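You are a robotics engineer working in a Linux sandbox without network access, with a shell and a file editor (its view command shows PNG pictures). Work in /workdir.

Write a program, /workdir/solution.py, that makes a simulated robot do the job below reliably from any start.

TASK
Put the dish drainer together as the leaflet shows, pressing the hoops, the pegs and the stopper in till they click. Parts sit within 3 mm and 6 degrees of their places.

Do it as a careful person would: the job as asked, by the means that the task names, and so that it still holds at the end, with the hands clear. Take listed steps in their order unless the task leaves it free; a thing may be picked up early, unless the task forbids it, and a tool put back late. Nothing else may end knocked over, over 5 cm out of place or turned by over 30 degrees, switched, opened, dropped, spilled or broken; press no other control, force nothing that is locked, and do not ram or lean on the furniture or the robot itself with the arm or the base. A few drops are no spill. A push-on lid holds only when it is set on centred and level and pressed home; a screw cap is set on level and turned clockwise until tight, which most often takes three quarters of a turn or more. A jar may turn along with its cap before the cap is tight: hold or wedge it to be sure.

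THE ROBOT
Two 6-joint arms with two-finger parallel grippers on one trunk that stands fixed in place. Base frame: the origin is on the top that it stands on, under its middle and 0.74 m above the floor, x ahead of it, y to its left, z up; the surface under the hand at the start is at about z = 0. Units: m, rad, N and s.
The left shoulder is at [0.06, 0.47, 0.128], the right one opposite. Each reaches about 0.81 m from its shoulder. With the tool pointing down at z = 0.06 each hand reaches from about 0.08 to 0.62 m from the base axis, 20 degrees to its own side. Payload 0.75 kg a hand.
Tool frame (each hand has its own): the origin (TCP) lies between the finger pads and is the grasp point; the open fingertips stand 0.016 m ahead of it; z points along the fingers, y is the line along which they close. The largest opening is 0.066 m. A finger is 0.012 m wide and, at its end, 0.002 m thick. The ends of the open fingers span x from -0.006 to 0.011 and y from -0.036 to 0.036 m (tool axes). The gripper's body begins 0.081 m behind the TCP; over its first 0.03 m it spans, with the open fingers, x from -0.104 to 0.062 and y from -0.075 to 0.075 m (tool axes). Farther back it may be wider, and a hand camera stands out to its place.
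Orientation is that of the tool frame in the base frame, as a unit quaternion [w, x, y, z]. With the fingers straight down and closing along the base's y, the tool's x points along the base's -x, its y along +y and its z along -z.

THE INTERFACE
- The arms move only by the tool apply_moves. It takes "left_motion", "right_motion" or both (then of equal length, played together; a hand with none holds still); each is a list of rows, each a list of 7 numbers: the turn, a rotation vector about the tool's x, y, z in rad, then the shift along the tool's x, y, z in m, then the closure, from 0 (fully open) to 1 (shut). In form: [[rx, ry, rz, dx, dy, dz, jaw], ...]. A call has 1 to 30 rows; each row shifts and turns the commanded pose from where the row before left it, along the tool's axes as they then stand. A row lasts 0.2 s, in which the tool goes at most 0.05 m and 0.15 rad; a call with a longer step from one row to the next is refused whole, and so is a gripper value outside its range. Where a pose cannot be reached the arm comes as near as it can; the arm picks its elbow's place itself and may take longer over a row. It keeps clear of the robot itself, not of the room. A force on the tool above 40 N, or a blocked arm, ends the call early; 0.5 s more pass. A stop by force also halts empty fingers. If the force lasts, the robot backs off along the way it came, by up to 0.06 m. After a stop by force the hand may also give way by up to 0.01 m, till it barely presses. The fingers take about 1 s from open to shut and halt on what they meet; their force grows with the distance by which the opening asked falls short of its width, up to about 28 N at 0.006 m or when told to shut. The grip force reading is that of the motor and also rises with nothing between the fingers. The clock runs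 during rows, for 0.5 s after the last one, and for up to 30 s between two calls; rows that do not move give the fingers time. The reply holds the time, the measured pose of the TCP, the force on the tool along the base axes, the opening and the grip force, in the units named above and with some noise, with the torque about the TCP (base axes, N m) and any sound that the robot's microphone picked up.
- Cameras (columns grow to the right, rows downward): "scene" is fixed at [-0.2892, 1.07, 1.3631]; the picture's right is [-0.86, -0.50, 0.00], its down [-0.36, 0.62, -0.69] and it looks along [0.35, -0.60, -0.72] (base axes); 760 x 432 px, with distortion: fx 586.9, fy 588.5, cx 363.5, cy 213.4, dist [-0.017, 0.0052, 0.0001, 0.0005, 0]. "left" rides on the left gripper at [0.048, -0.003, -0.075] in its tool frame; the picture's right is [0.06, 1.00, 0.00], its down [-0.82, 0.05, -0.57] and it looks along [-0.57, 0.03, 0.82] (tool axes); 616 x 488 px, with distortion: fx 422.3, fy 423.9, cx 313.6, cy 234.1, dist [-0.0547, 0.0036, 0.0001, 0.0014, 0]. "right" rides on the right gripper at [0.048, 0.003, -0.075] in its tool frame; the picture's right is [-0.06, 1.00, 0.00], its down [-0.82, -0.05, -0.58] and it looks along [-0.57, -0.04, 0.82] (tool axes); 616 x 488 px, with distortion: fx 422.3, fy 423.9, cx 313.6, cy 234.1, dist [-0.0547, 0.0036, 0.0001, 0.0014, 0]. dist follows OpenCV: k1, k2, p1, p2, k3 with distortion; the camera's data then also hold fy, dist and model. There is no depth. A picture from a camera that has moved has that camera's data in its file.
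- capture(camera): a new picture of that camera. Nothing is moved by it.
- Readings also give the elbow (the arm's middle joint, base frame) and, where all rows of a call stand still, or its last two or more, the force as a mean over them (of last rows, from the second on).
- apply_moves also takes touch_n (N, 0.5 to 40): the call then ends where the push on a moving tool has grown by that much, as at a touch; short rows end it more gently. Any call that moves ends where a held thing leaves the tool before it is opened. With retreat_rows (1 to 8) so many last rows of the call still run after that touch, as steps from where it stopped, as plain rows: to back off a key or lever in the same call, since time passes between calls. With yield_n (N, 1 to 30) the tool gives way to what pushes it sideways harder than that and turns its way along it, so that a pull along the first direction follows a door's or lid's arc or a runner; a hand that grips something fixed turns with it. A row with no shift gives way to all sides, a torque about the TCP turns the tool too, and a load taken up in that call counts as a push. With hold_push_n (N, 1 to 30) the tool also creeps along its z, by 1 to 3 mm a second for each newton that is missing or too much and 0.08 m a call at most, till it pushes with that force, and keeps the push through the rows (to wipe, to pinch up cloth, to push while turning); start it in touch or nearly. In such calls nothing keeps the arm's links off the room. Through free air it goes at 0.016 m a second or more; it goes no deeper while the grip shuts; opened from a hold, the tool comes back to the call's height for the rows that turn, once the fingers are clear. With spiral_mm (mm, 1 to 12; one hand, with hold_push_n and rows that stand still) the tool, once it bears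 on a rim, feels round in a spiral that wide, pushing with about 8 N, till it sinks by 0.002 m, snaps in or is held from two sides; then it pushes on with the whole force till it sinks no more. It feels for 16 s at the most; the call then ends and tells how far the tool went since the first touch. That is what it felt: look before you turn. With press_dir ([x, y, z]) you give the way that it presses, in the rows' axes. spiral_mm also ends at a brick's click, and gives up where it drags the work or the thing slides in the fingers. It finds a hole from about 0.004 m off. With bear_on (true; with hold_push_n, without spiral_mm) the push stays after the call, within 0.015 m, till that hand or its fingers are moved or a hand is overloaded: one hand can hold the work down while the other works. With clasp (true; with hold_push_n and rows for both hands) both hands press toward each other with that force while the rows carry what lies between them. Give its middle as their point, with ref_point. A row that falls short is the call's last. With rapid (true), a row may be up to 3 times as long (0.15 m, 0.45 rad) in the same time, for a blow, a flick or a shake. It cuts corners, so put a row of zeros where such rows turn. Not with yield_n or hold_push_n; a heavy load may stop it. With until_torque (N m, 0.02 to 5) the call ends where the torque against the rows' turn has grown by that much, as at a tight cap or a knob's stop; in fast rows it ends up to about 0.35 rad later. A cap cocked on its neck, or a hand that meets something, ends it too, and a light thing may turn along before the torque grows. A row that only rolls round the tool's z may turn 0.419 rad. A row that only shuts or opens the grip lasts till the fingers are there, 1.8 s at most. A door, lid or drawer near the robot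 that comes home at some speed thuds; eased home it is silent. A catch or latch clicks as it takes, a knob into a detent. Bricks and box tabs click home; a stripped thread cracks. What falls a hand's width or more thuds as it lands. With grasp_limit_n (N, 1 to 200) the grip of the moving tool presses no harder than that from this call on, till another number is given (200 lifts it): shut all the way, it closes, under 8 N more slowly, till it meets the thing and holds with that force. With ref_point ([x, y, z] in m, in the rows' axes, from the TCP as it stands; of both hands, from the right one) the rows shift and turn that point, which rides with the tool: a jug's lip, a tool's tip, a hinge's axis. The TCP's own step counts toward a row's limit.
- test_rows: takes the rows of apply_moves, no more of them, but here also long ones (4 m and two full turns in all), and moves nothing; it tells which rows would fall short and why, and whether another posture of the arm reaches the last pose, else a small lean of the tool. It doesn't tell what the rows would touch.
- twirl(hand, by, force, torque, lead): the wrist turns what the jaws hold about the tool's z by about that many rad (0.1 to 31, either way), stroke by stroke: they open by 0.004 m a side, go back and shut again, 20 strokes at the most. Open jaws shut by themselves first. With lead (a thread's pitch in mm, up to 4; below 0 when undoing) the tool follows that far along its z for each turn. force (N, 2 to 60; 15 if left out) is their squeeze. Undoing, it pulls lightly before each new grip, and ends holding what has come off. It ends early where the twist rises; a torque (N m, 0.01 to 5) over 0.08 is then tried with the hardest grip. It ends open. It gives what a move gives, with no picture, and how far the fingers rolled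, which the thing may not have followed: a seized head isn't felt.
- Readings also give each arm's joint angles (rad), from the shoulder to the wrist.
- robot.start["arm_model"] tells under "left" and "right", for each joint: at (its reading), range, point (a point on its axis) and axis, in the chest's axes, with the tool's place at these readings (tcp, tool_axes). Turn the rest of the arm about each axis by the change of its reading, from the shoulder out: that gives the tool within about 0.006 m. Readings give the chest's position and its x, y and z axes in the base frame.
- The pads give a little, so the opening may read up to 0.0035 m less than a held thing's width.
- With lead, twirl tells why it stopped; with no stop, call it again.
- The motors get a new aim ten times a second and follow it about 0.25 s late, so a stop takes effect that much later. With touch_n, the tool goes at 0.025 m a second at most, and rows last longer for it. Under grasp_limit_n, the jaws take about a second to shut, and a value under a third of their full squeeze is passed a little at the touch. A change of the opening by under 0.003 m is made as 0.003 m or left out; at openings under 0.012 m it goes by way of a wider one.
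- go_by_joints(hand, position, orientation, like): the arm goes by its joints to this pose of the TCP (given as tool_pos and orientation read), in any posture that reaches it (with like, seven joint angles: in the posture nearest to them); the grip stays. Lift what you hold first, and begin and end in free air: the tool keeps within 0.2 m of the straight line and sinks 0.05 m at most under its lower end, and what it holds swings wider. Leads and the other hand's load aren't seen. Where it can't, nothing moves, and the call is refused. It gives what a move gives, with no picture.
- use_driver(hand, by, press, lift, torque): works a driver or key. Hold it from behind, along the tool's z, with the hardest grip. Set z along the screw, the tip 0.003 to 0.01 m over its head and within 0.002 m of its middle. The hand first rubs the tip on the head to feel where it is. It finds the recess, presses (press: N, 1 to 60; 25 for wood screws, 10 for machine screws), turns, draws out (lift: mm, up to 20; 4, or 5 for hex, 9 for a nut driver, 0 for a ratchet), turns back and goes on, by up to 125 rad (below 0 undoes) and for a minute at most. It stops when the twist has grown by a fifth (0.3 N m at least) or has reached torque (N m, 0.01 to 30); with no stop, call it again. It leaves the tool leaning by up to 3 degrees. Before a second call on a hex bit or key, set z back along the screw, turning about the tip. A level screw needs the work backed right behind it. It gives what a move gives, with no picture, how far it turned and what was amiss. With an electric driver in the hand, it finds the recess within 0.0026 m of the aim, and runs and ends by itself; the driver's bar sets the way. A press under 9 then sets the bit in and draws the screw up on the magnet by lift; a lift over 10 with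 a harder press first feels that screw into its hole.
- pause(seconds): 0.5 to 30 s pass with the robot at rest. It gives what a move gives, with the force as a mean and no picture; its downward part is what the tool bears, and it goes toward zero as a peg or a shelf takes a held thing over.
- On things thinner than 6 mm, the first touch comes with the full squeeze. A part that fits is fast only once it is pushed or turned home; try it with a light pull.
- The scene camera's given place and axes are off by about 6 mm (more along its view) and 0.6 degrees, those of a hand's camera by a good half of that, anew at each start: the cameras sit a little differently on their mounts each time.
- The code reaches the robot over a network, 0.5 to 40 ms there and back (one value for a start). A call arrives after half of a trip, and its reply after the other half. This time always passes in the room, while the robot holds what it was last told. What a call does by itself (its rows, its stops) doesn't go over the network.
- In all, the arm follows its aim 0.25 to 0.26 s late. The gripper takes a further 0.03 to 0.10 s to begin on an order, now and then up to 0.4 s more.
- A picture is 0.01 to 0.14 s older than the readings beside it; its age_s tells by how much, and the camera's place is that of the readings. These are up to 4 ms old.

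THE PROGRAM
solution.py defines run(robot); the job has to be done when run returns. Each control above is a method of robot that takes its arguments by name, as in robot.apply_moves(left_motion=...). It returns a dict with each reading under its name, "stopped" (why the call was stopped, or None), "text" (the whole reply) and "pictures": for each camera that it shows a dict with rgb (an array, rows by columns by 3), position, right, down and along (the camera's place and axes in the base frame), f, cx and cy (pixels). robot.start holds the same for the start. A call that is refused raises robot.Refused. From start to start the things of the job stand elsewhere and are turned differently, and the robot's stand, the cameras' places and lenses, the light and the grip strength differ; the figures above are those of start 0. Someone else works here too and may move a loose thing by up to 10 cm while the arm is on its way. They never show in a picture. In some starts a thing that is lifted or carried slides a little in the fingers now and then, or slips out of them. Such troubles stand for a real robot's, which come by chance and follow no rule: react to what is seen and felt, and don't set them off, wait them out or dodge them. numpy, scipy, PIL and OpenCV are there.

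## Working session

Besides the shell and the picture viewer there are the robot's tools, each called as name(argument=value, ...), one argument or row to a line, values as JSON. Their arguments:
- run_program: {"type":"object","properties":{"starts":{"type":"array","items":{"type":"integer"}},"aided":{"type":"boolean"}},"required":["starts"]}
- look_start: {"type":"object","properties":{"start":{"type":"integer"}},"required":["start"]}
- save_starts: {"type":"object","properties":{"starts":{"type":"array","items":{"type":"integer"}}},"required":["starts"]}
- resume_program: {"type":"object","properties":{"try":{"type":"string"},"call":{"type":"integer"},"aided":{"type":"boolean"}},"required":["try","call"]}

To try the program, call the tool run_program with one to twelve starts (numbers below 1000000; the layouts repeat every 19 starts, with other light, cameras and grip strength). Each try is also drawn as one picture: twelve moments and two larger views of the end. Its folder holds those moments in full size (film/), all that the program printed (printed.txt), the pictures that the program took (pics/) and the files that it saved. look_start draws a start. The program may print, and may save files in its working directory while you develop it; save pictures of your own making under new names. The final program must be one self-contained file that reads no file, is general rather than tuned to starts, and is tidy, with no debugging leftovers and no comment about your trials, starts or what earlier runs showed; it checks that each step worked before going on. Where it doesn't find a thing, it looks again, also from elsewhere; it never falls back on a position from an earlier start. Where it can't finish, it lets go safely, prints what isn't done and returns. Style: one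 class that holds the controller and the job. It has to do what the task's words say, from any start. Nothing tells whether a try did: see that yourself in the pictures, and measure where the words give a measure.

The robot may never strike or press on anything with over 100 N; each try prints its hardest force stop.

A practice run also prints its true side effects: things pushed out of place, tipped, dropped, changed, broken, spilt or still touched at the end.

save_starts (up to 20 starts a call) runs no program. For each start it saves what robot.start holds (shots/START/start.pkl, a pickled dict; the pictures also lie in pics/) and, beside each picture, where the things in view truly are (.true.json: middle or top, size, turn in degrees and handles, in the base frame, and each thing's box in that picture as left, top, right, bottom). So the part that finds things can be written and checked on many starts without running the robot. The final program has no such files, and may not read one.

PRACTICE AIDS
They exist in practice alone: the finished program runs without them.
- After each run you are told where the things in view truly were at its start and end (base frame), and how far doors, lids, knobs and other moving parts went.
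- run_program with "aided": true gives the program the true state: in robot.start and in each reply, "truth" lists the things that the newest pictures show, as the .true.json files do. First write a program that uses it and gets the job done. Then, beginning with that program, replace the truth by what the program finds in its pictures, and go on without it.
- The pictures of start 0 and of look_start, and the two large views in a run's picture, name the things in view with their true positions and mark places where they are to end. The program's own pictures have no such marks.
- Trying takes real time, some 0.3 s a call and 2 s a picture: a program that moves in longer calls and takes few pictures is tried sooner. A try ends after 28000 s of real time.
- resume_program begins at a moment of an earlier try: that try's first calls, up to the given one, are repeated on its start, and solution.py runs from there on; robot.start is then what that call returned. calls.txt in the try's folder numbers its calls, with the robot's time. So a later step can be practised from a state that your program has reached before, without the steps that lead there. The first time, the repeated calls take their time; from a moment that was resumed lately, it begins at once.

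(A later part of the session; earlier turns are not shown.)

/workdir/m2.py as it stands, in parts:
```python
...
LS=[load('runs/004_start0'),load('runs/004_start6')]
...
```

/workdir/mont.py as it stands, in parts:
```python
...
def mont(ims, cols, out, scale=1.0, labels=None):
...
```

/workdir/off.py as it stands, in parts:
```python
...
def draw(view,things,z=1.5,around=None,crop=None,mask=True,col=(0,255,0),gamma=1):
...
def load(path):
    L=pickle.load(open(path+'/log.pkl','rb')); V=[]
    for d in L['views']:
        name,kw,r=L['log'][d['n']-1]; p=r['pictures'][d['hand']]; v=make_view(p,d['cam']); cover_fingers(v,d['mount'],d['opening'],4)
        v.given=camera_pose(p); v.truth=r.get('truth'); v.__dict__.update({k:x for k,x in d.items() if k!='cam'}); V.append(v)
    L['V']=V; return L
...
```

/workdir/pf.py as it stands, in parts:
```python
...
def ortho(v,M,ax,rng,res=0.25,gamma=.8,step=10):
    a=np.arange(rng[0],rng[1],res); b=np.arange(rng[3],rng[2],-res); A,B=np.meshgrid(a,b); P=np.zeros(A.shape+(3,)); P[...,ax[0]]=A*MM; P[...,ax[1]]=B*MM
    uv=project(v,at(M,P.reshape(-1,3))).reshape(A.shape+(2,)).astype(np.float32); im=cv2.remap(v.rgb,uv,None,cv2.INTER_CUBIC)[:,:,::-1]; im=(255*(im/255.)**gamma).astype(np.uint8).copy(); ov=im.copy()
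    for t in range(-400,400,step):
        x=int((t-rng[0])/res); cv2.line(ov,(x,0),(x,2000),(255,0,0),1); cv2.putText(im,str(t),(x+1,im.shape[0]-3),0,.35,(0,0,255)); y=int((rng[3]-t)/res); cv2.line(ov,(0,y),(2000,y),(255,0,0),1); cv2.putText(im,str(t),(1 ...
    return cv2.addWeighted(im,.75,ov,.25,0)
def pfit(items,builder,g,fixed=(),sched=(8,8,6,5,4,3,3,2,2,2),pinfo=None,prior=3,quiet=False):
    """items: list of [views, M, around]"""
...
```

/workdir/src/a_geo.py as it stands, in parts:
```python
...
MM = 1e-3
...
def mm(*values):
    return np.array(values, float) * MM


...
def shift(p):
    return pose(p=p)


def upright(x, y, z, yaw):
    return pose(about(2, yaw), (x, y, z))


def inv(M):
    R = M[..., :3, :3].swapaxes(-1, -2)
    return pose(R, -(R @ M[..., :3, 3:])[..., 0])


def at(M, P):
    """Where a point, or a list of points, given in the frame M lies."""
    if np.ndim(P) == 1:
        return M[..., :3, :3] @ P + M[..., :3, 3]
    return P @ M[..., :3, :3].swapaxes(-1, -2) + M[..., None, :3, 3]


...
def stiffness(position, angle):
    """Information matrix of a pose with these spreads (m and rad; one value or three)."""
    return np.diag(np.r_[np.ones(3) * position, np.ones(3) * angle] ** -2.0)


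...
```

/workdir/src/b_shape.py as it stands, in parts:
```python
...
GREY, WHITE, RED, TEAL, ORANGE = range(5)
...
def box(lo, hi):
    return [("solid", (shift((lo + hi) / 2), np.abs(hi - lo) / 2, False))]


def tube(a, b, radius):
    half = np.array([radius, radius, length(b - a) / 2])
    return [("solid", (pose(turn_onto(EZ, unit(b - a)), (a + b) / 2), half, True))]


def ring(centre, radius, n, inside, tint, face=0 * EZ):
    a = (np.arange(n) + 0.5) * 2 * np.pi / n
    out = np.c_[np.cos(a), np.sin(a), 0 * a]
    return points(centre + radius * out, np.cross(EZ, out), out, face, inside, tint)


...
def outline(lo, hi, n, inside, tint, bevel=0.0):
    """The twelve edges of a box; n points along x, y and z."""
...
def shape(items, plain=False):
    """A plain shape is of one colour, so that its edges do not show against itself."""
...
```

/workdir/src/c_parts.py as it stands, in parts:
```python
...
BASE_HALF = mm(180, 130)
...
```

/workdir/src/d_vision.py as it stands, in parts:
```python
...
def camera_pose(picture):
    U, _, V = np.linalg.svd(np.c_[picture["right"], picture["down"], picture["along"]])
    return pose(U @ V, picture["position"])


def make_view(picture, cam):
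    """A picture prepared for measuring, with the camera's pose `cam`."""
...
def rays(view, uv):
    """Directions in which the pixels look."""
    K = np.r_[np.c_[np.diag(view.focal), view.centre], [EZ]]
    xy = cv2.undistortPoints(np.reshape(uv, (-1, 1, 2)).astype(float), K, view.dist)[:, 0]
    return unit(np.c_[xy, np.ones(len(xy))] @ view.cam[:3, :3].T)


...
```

View /workdir/v/a.png

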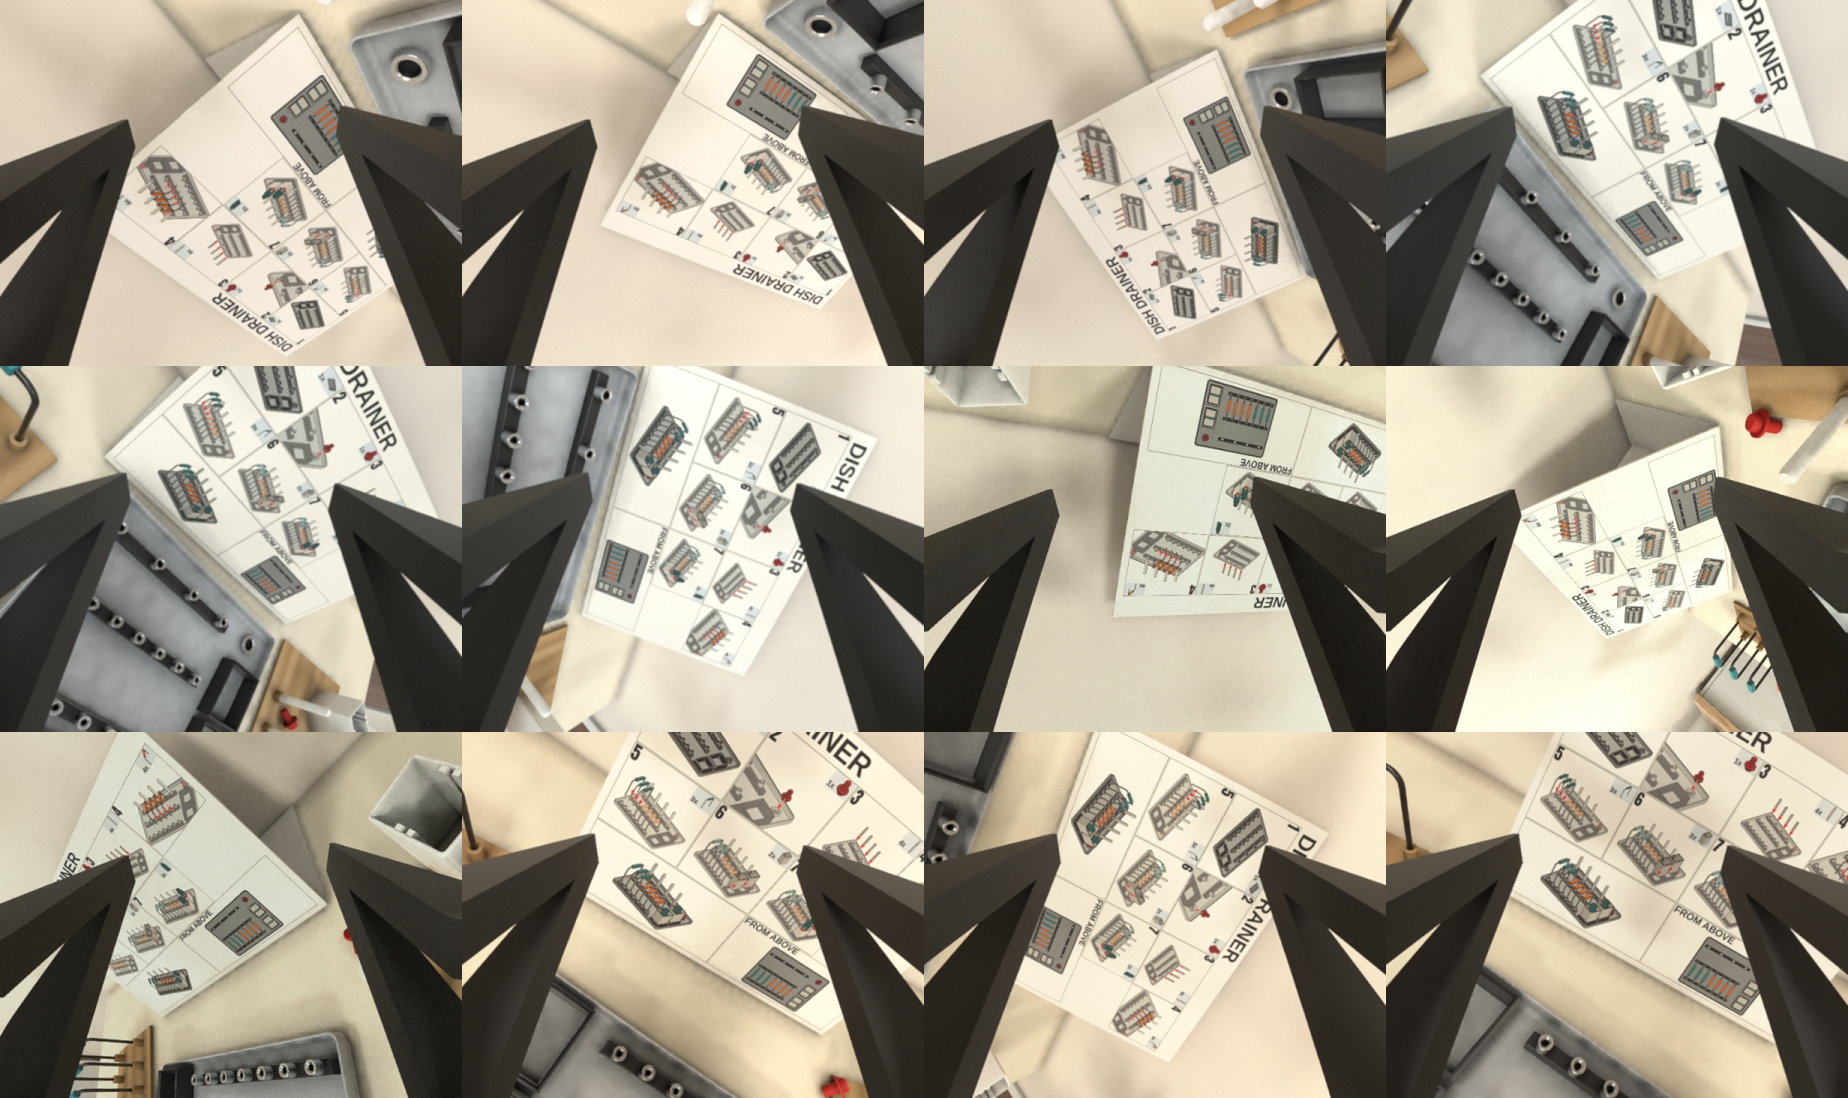

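View /workdir/v/b.png

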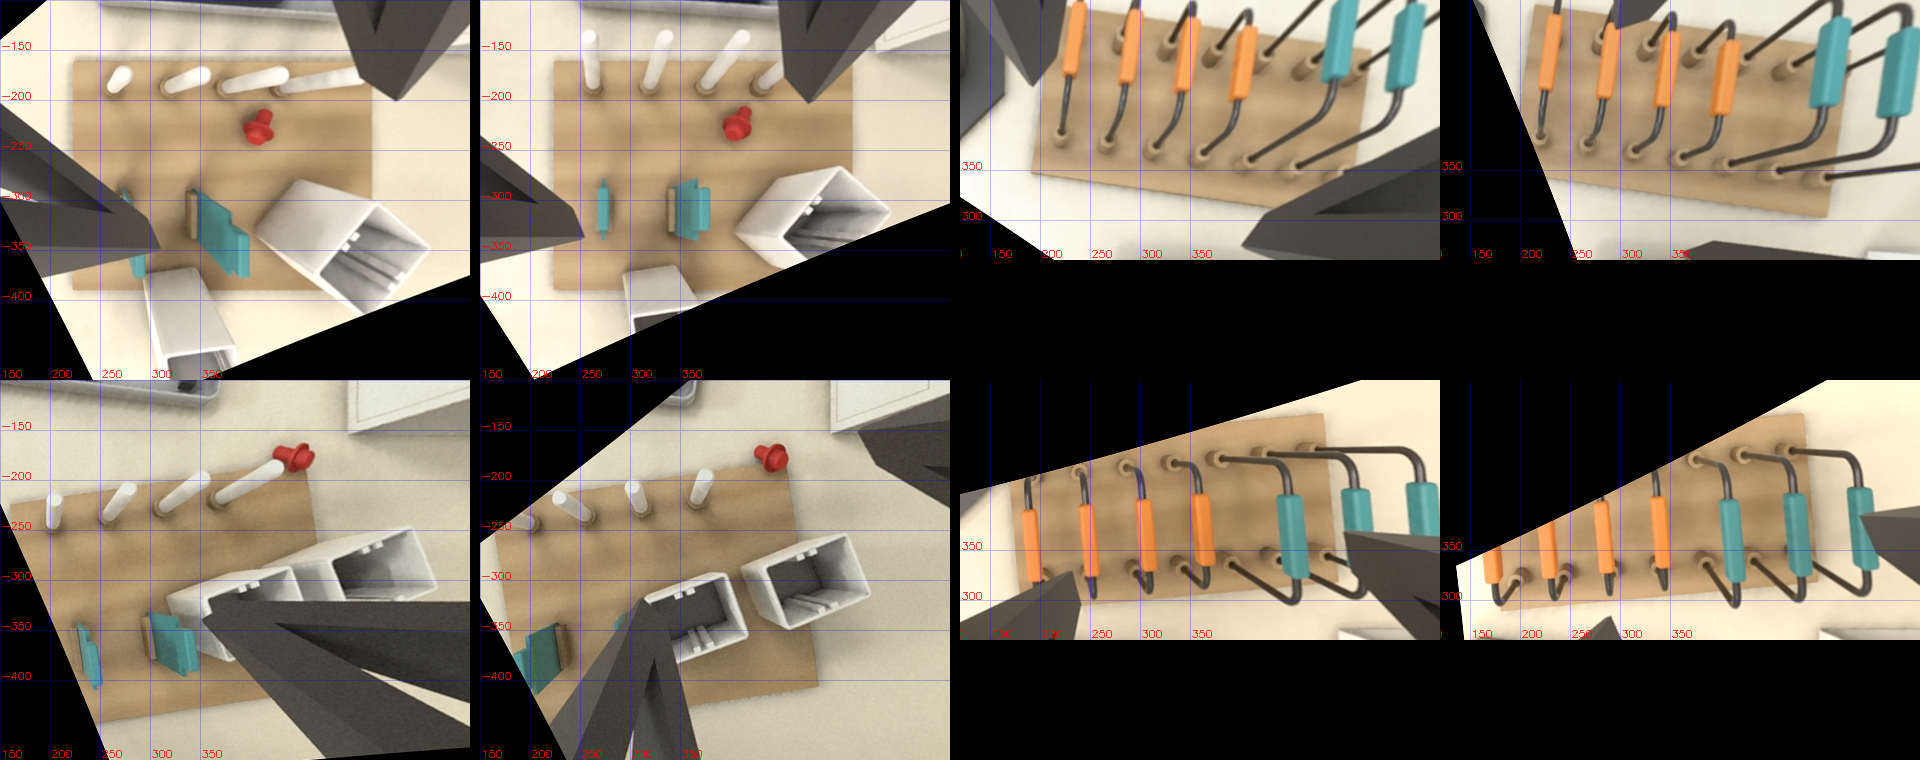

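```bash
cd /workdir && cat > m8.py <<'E'
from m2 import *
D=[dict(BR={0:(298,14),1:(255,13),2:(293,49),3:(274,279),4:(283,255),5:(121,246)},TL={0:(287,357),1:(358,310),2:(233,341),5:(417,71)},TR={1:(139,227),5:(282,310)},BL={3:(95,75),4:(105,90)}),
   dict(TR={0:(189,250),4:(245,331)},BR={1:(331,60),2:(326,171)},TL={1:(220,273),4:(405,100)})]
for L,d in zip(LS,D):
    V=[v for v in L['V'] if v.tag=='leaflet']
    for n,o in d.items():
        A=np.zeros((3,3)); b=np.zeros(3)
        for i,c in o.items():
            v=V[i]; r=rays(v,np.array(c)/.75)[0]; P=np.eye(3)-np.outer(r,r); A+=P; b+=P@v.cam[:3,3]
        print(n,np.linalg.solve(A,b)/MM)
    B=L['base']; print('base',B[:3,3]/MM,at(B,np.array([(x,y,0) for x in(-1,1) for y in(-1,1)])*np.r_[BASE_HALF,0])[:,0].max())
ims=[]
for k in range(19):
    s=pickle.load(open(f'shots/{k}/start.pkl','rb')); p=s['pictures']['scene']; v=make_view(p,camera_pose(p))
    ims.append(ortho(v,shift(mm(0,0,0)),(0,1),(100,800,-450,600),3,1,100))
mont(ims,7,'v/a.png',labels=list(range(19)))
E
time python3 m8.py
```

```text
BR [ 549.35 -143.07    0.77]
TL [688.49 281.16 263.1 ]
TR [ 693.11 -138.62  264.9 ]
BL [542.17 276.03   1.26]
base [380.    72.37   0.  ] 0.5191128653100255
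TR [ 649.87 -157.45  263.51]
BR [ 505.98 -153.69    1.33]
TL [656.99 263.32 264.26]
base [257.03  65.49   0.  ] 0.40928997488460644
real	0m2.654s
user	0m1.709s
sys	0m1.359s
```

View /workdir/v/a.png

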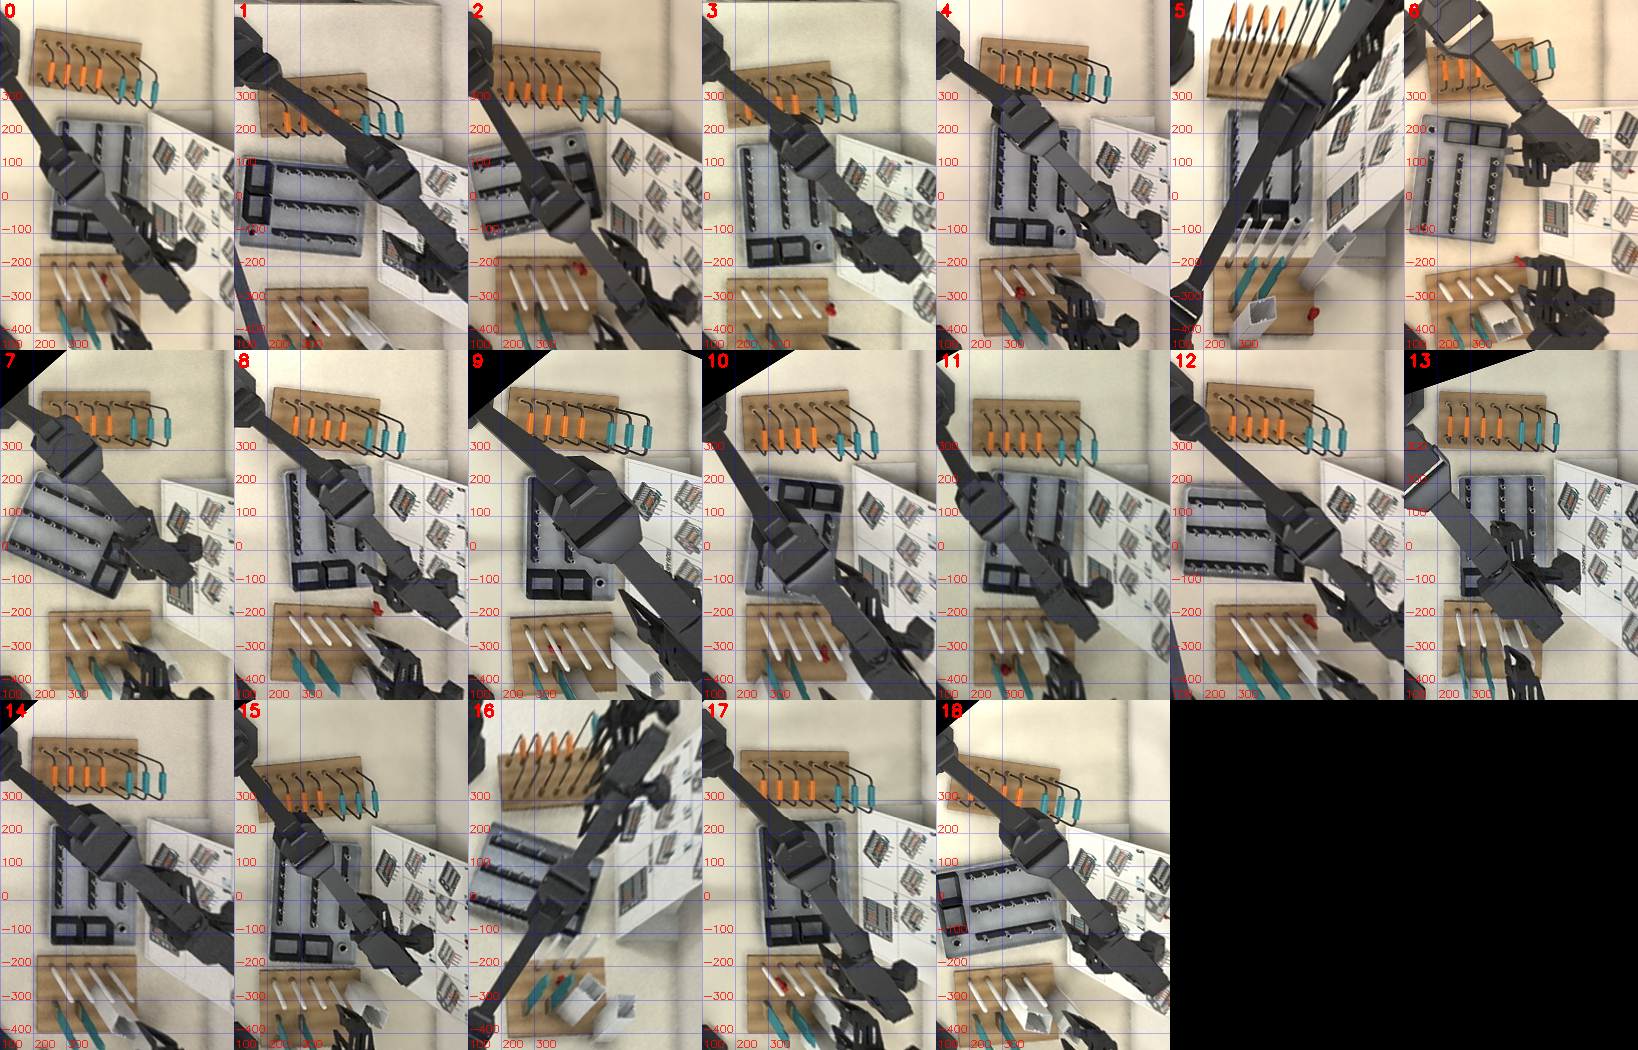

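```bash
cd /workdir && cat > m9.py <<'E'
from m2 import *
def board(x,y,z): return box(mm(-x,-y,-2),mm(x,y,z))+outline(mm(-x,-y,-2),mm(x,y,z),(24,18,0),-1,WHITE)
def collar(x,y,r,z,bore): return tube(mm(x,y,7),mm(x,y,z),r*MM)+ring(mm(x,y,z),r*MM,14,1,GREY)
def tray(g):
    it=board(g.x,g.y,g.z)
    for i in range(4): it+=collar(g.px+55*i,g.py,g.r,g.h,0)
    return shape(it)
def rack(g):
    it=board(g.x,g.y,g.z)
    for i in range(7):
        for s in(50,-50): it+=collar(g.px+45*i,s,g.r,g.h,0)
    return shape(it)
ims=[]
for b,tag,g,name in((tray,'tray',dict(x=150,y=115,z=7,px=-110,py=88,r=9.5,h=20),'peg'),(rack,'rack',dict(x=160,y=85,z=7,px=-135,r=7.5,h=24),'hoop')):
    I=[]
    for L in LS:
        T=sorted([t for t in L['T'] if name in t['name']],key=lambda t:t['centre'][0]); a,c=np.array(T[0]['centre']),np.array(T[-1]['centre']); yaw=np.arctan2(*(c-a)[1::-1])
        I.append([[v for v in L['V'] if v.tag==tag],L['W']@upright(a[0],a[1],0,yaw)@shift(-mm(g['px'],g.get('py',0),0)),None])
    for rep in range(3): g=pfit(I,b,g,sched=(6,5,4,3,3,2,2),pinfo=stiffness(mm(3,3,.02),np.array([.0002,.0002,.02])))
    for it,L in zip(I,LS):
        print([(t['name'][-5:],(at(inv(it[1])@L['W'],np.array(t['centre']))/MM).round(1)) for t in L['T'] if name in t['name'] or ('divid' in t['name'] and name=='peg')])
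    ims+=[draw(I[0][0][k],[(b(Record(**g)),I[0][1])],1.4) for k in (5,8)]
mont(ims,2,'v/a.png')
E
time python3 m9.py
```

```text
inl 0.61 n 2679 sd 0.36 x=150.16 y=115.14 z=6.02 px=-110.15 py=87.94 r=9.99 h=18.42(0.18)
inl 0.61 n 2679 sd 0.36 x=150.16 y=115.15 z=6.02 px=-110.15 py=87.94 r=9.99 h=18.42(0.18)
inl 0.61 n 2680 sd 0.36 x=150.17 y=115.15 z=6.01 px=-110.15 py=87.94 r=9.99 h=18.42(0.18)
[('vider', array([-29.5, -35. ,  66. ])), ('vider', array([-99.5, -35.1,  66. ])), ('s peg', array([-109.7,   87.9,   62. ])), ('s peg', array([-54.7,  88. ,  62. ])), ('s peg', array([ 0.3, 88.1, 62. ])), ('s peg', array([55.3, 88.2, 62. ]))]
[('vider', array([-29.4, -33.8,  66. ])), ('vider', array([-99.3, -34.5,  66. ])), ('s peg', array([-109.2,   88.3,   62. ])), ('s peg', array([-54.5,  89.2,  62. ])), ('s peg', array([ 0.1, 89.2, 62. ])), ('s peg', array([55.7, 88.9, 62. ]))]
inl 0.55 n 5682 sd 0.47 x=159.85 y=84.90 z=7.08 px=-135.12 r=7.89 h=29.37
inl 0.55 n 5682 sd 0.48 x=159.85 y=84.89 z=7.08 px=-135.12 r=7.89 h=29.37
inl 0.55 n 5681 sd 0.47 x=159.85 y=84.90 z=7.09 px=-135.13 r=7.89 h=29.38
[(' hoop', array([133.6,   0.2,  70. ])), (' hoop', array([89. ,  0.9, 70. ])), (' hoop', array([43.6,  0.4, 70. ])), (' hoop', array([-0.8,  0.1, 50. ])), (' hoop', array([-46.2,  -0.4,  50. ])), (' hoop', array([-91.7,   0.1,  50. ])), (' hoop', array([-136.1,   -0.3,   50. ]))]
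[(' hoop', array([134.5,   1.3,  70. ])), (' hoop', array([89.3,  1.5, 70. ])), (' hoop', array([45.1,  0.5, 70. ])), (' hoop', array([-0.1,  0.7, 50. ])), (' hoop', array([-45.3,   0.8,  50. ])), (' hoop', array([-90.5,   0.9,  50. ])), (' hoop', array([-135.7,    0.1,   50. ]))]
real	0m8.712s
user	0m9.477s
sys	0m1.228s
```

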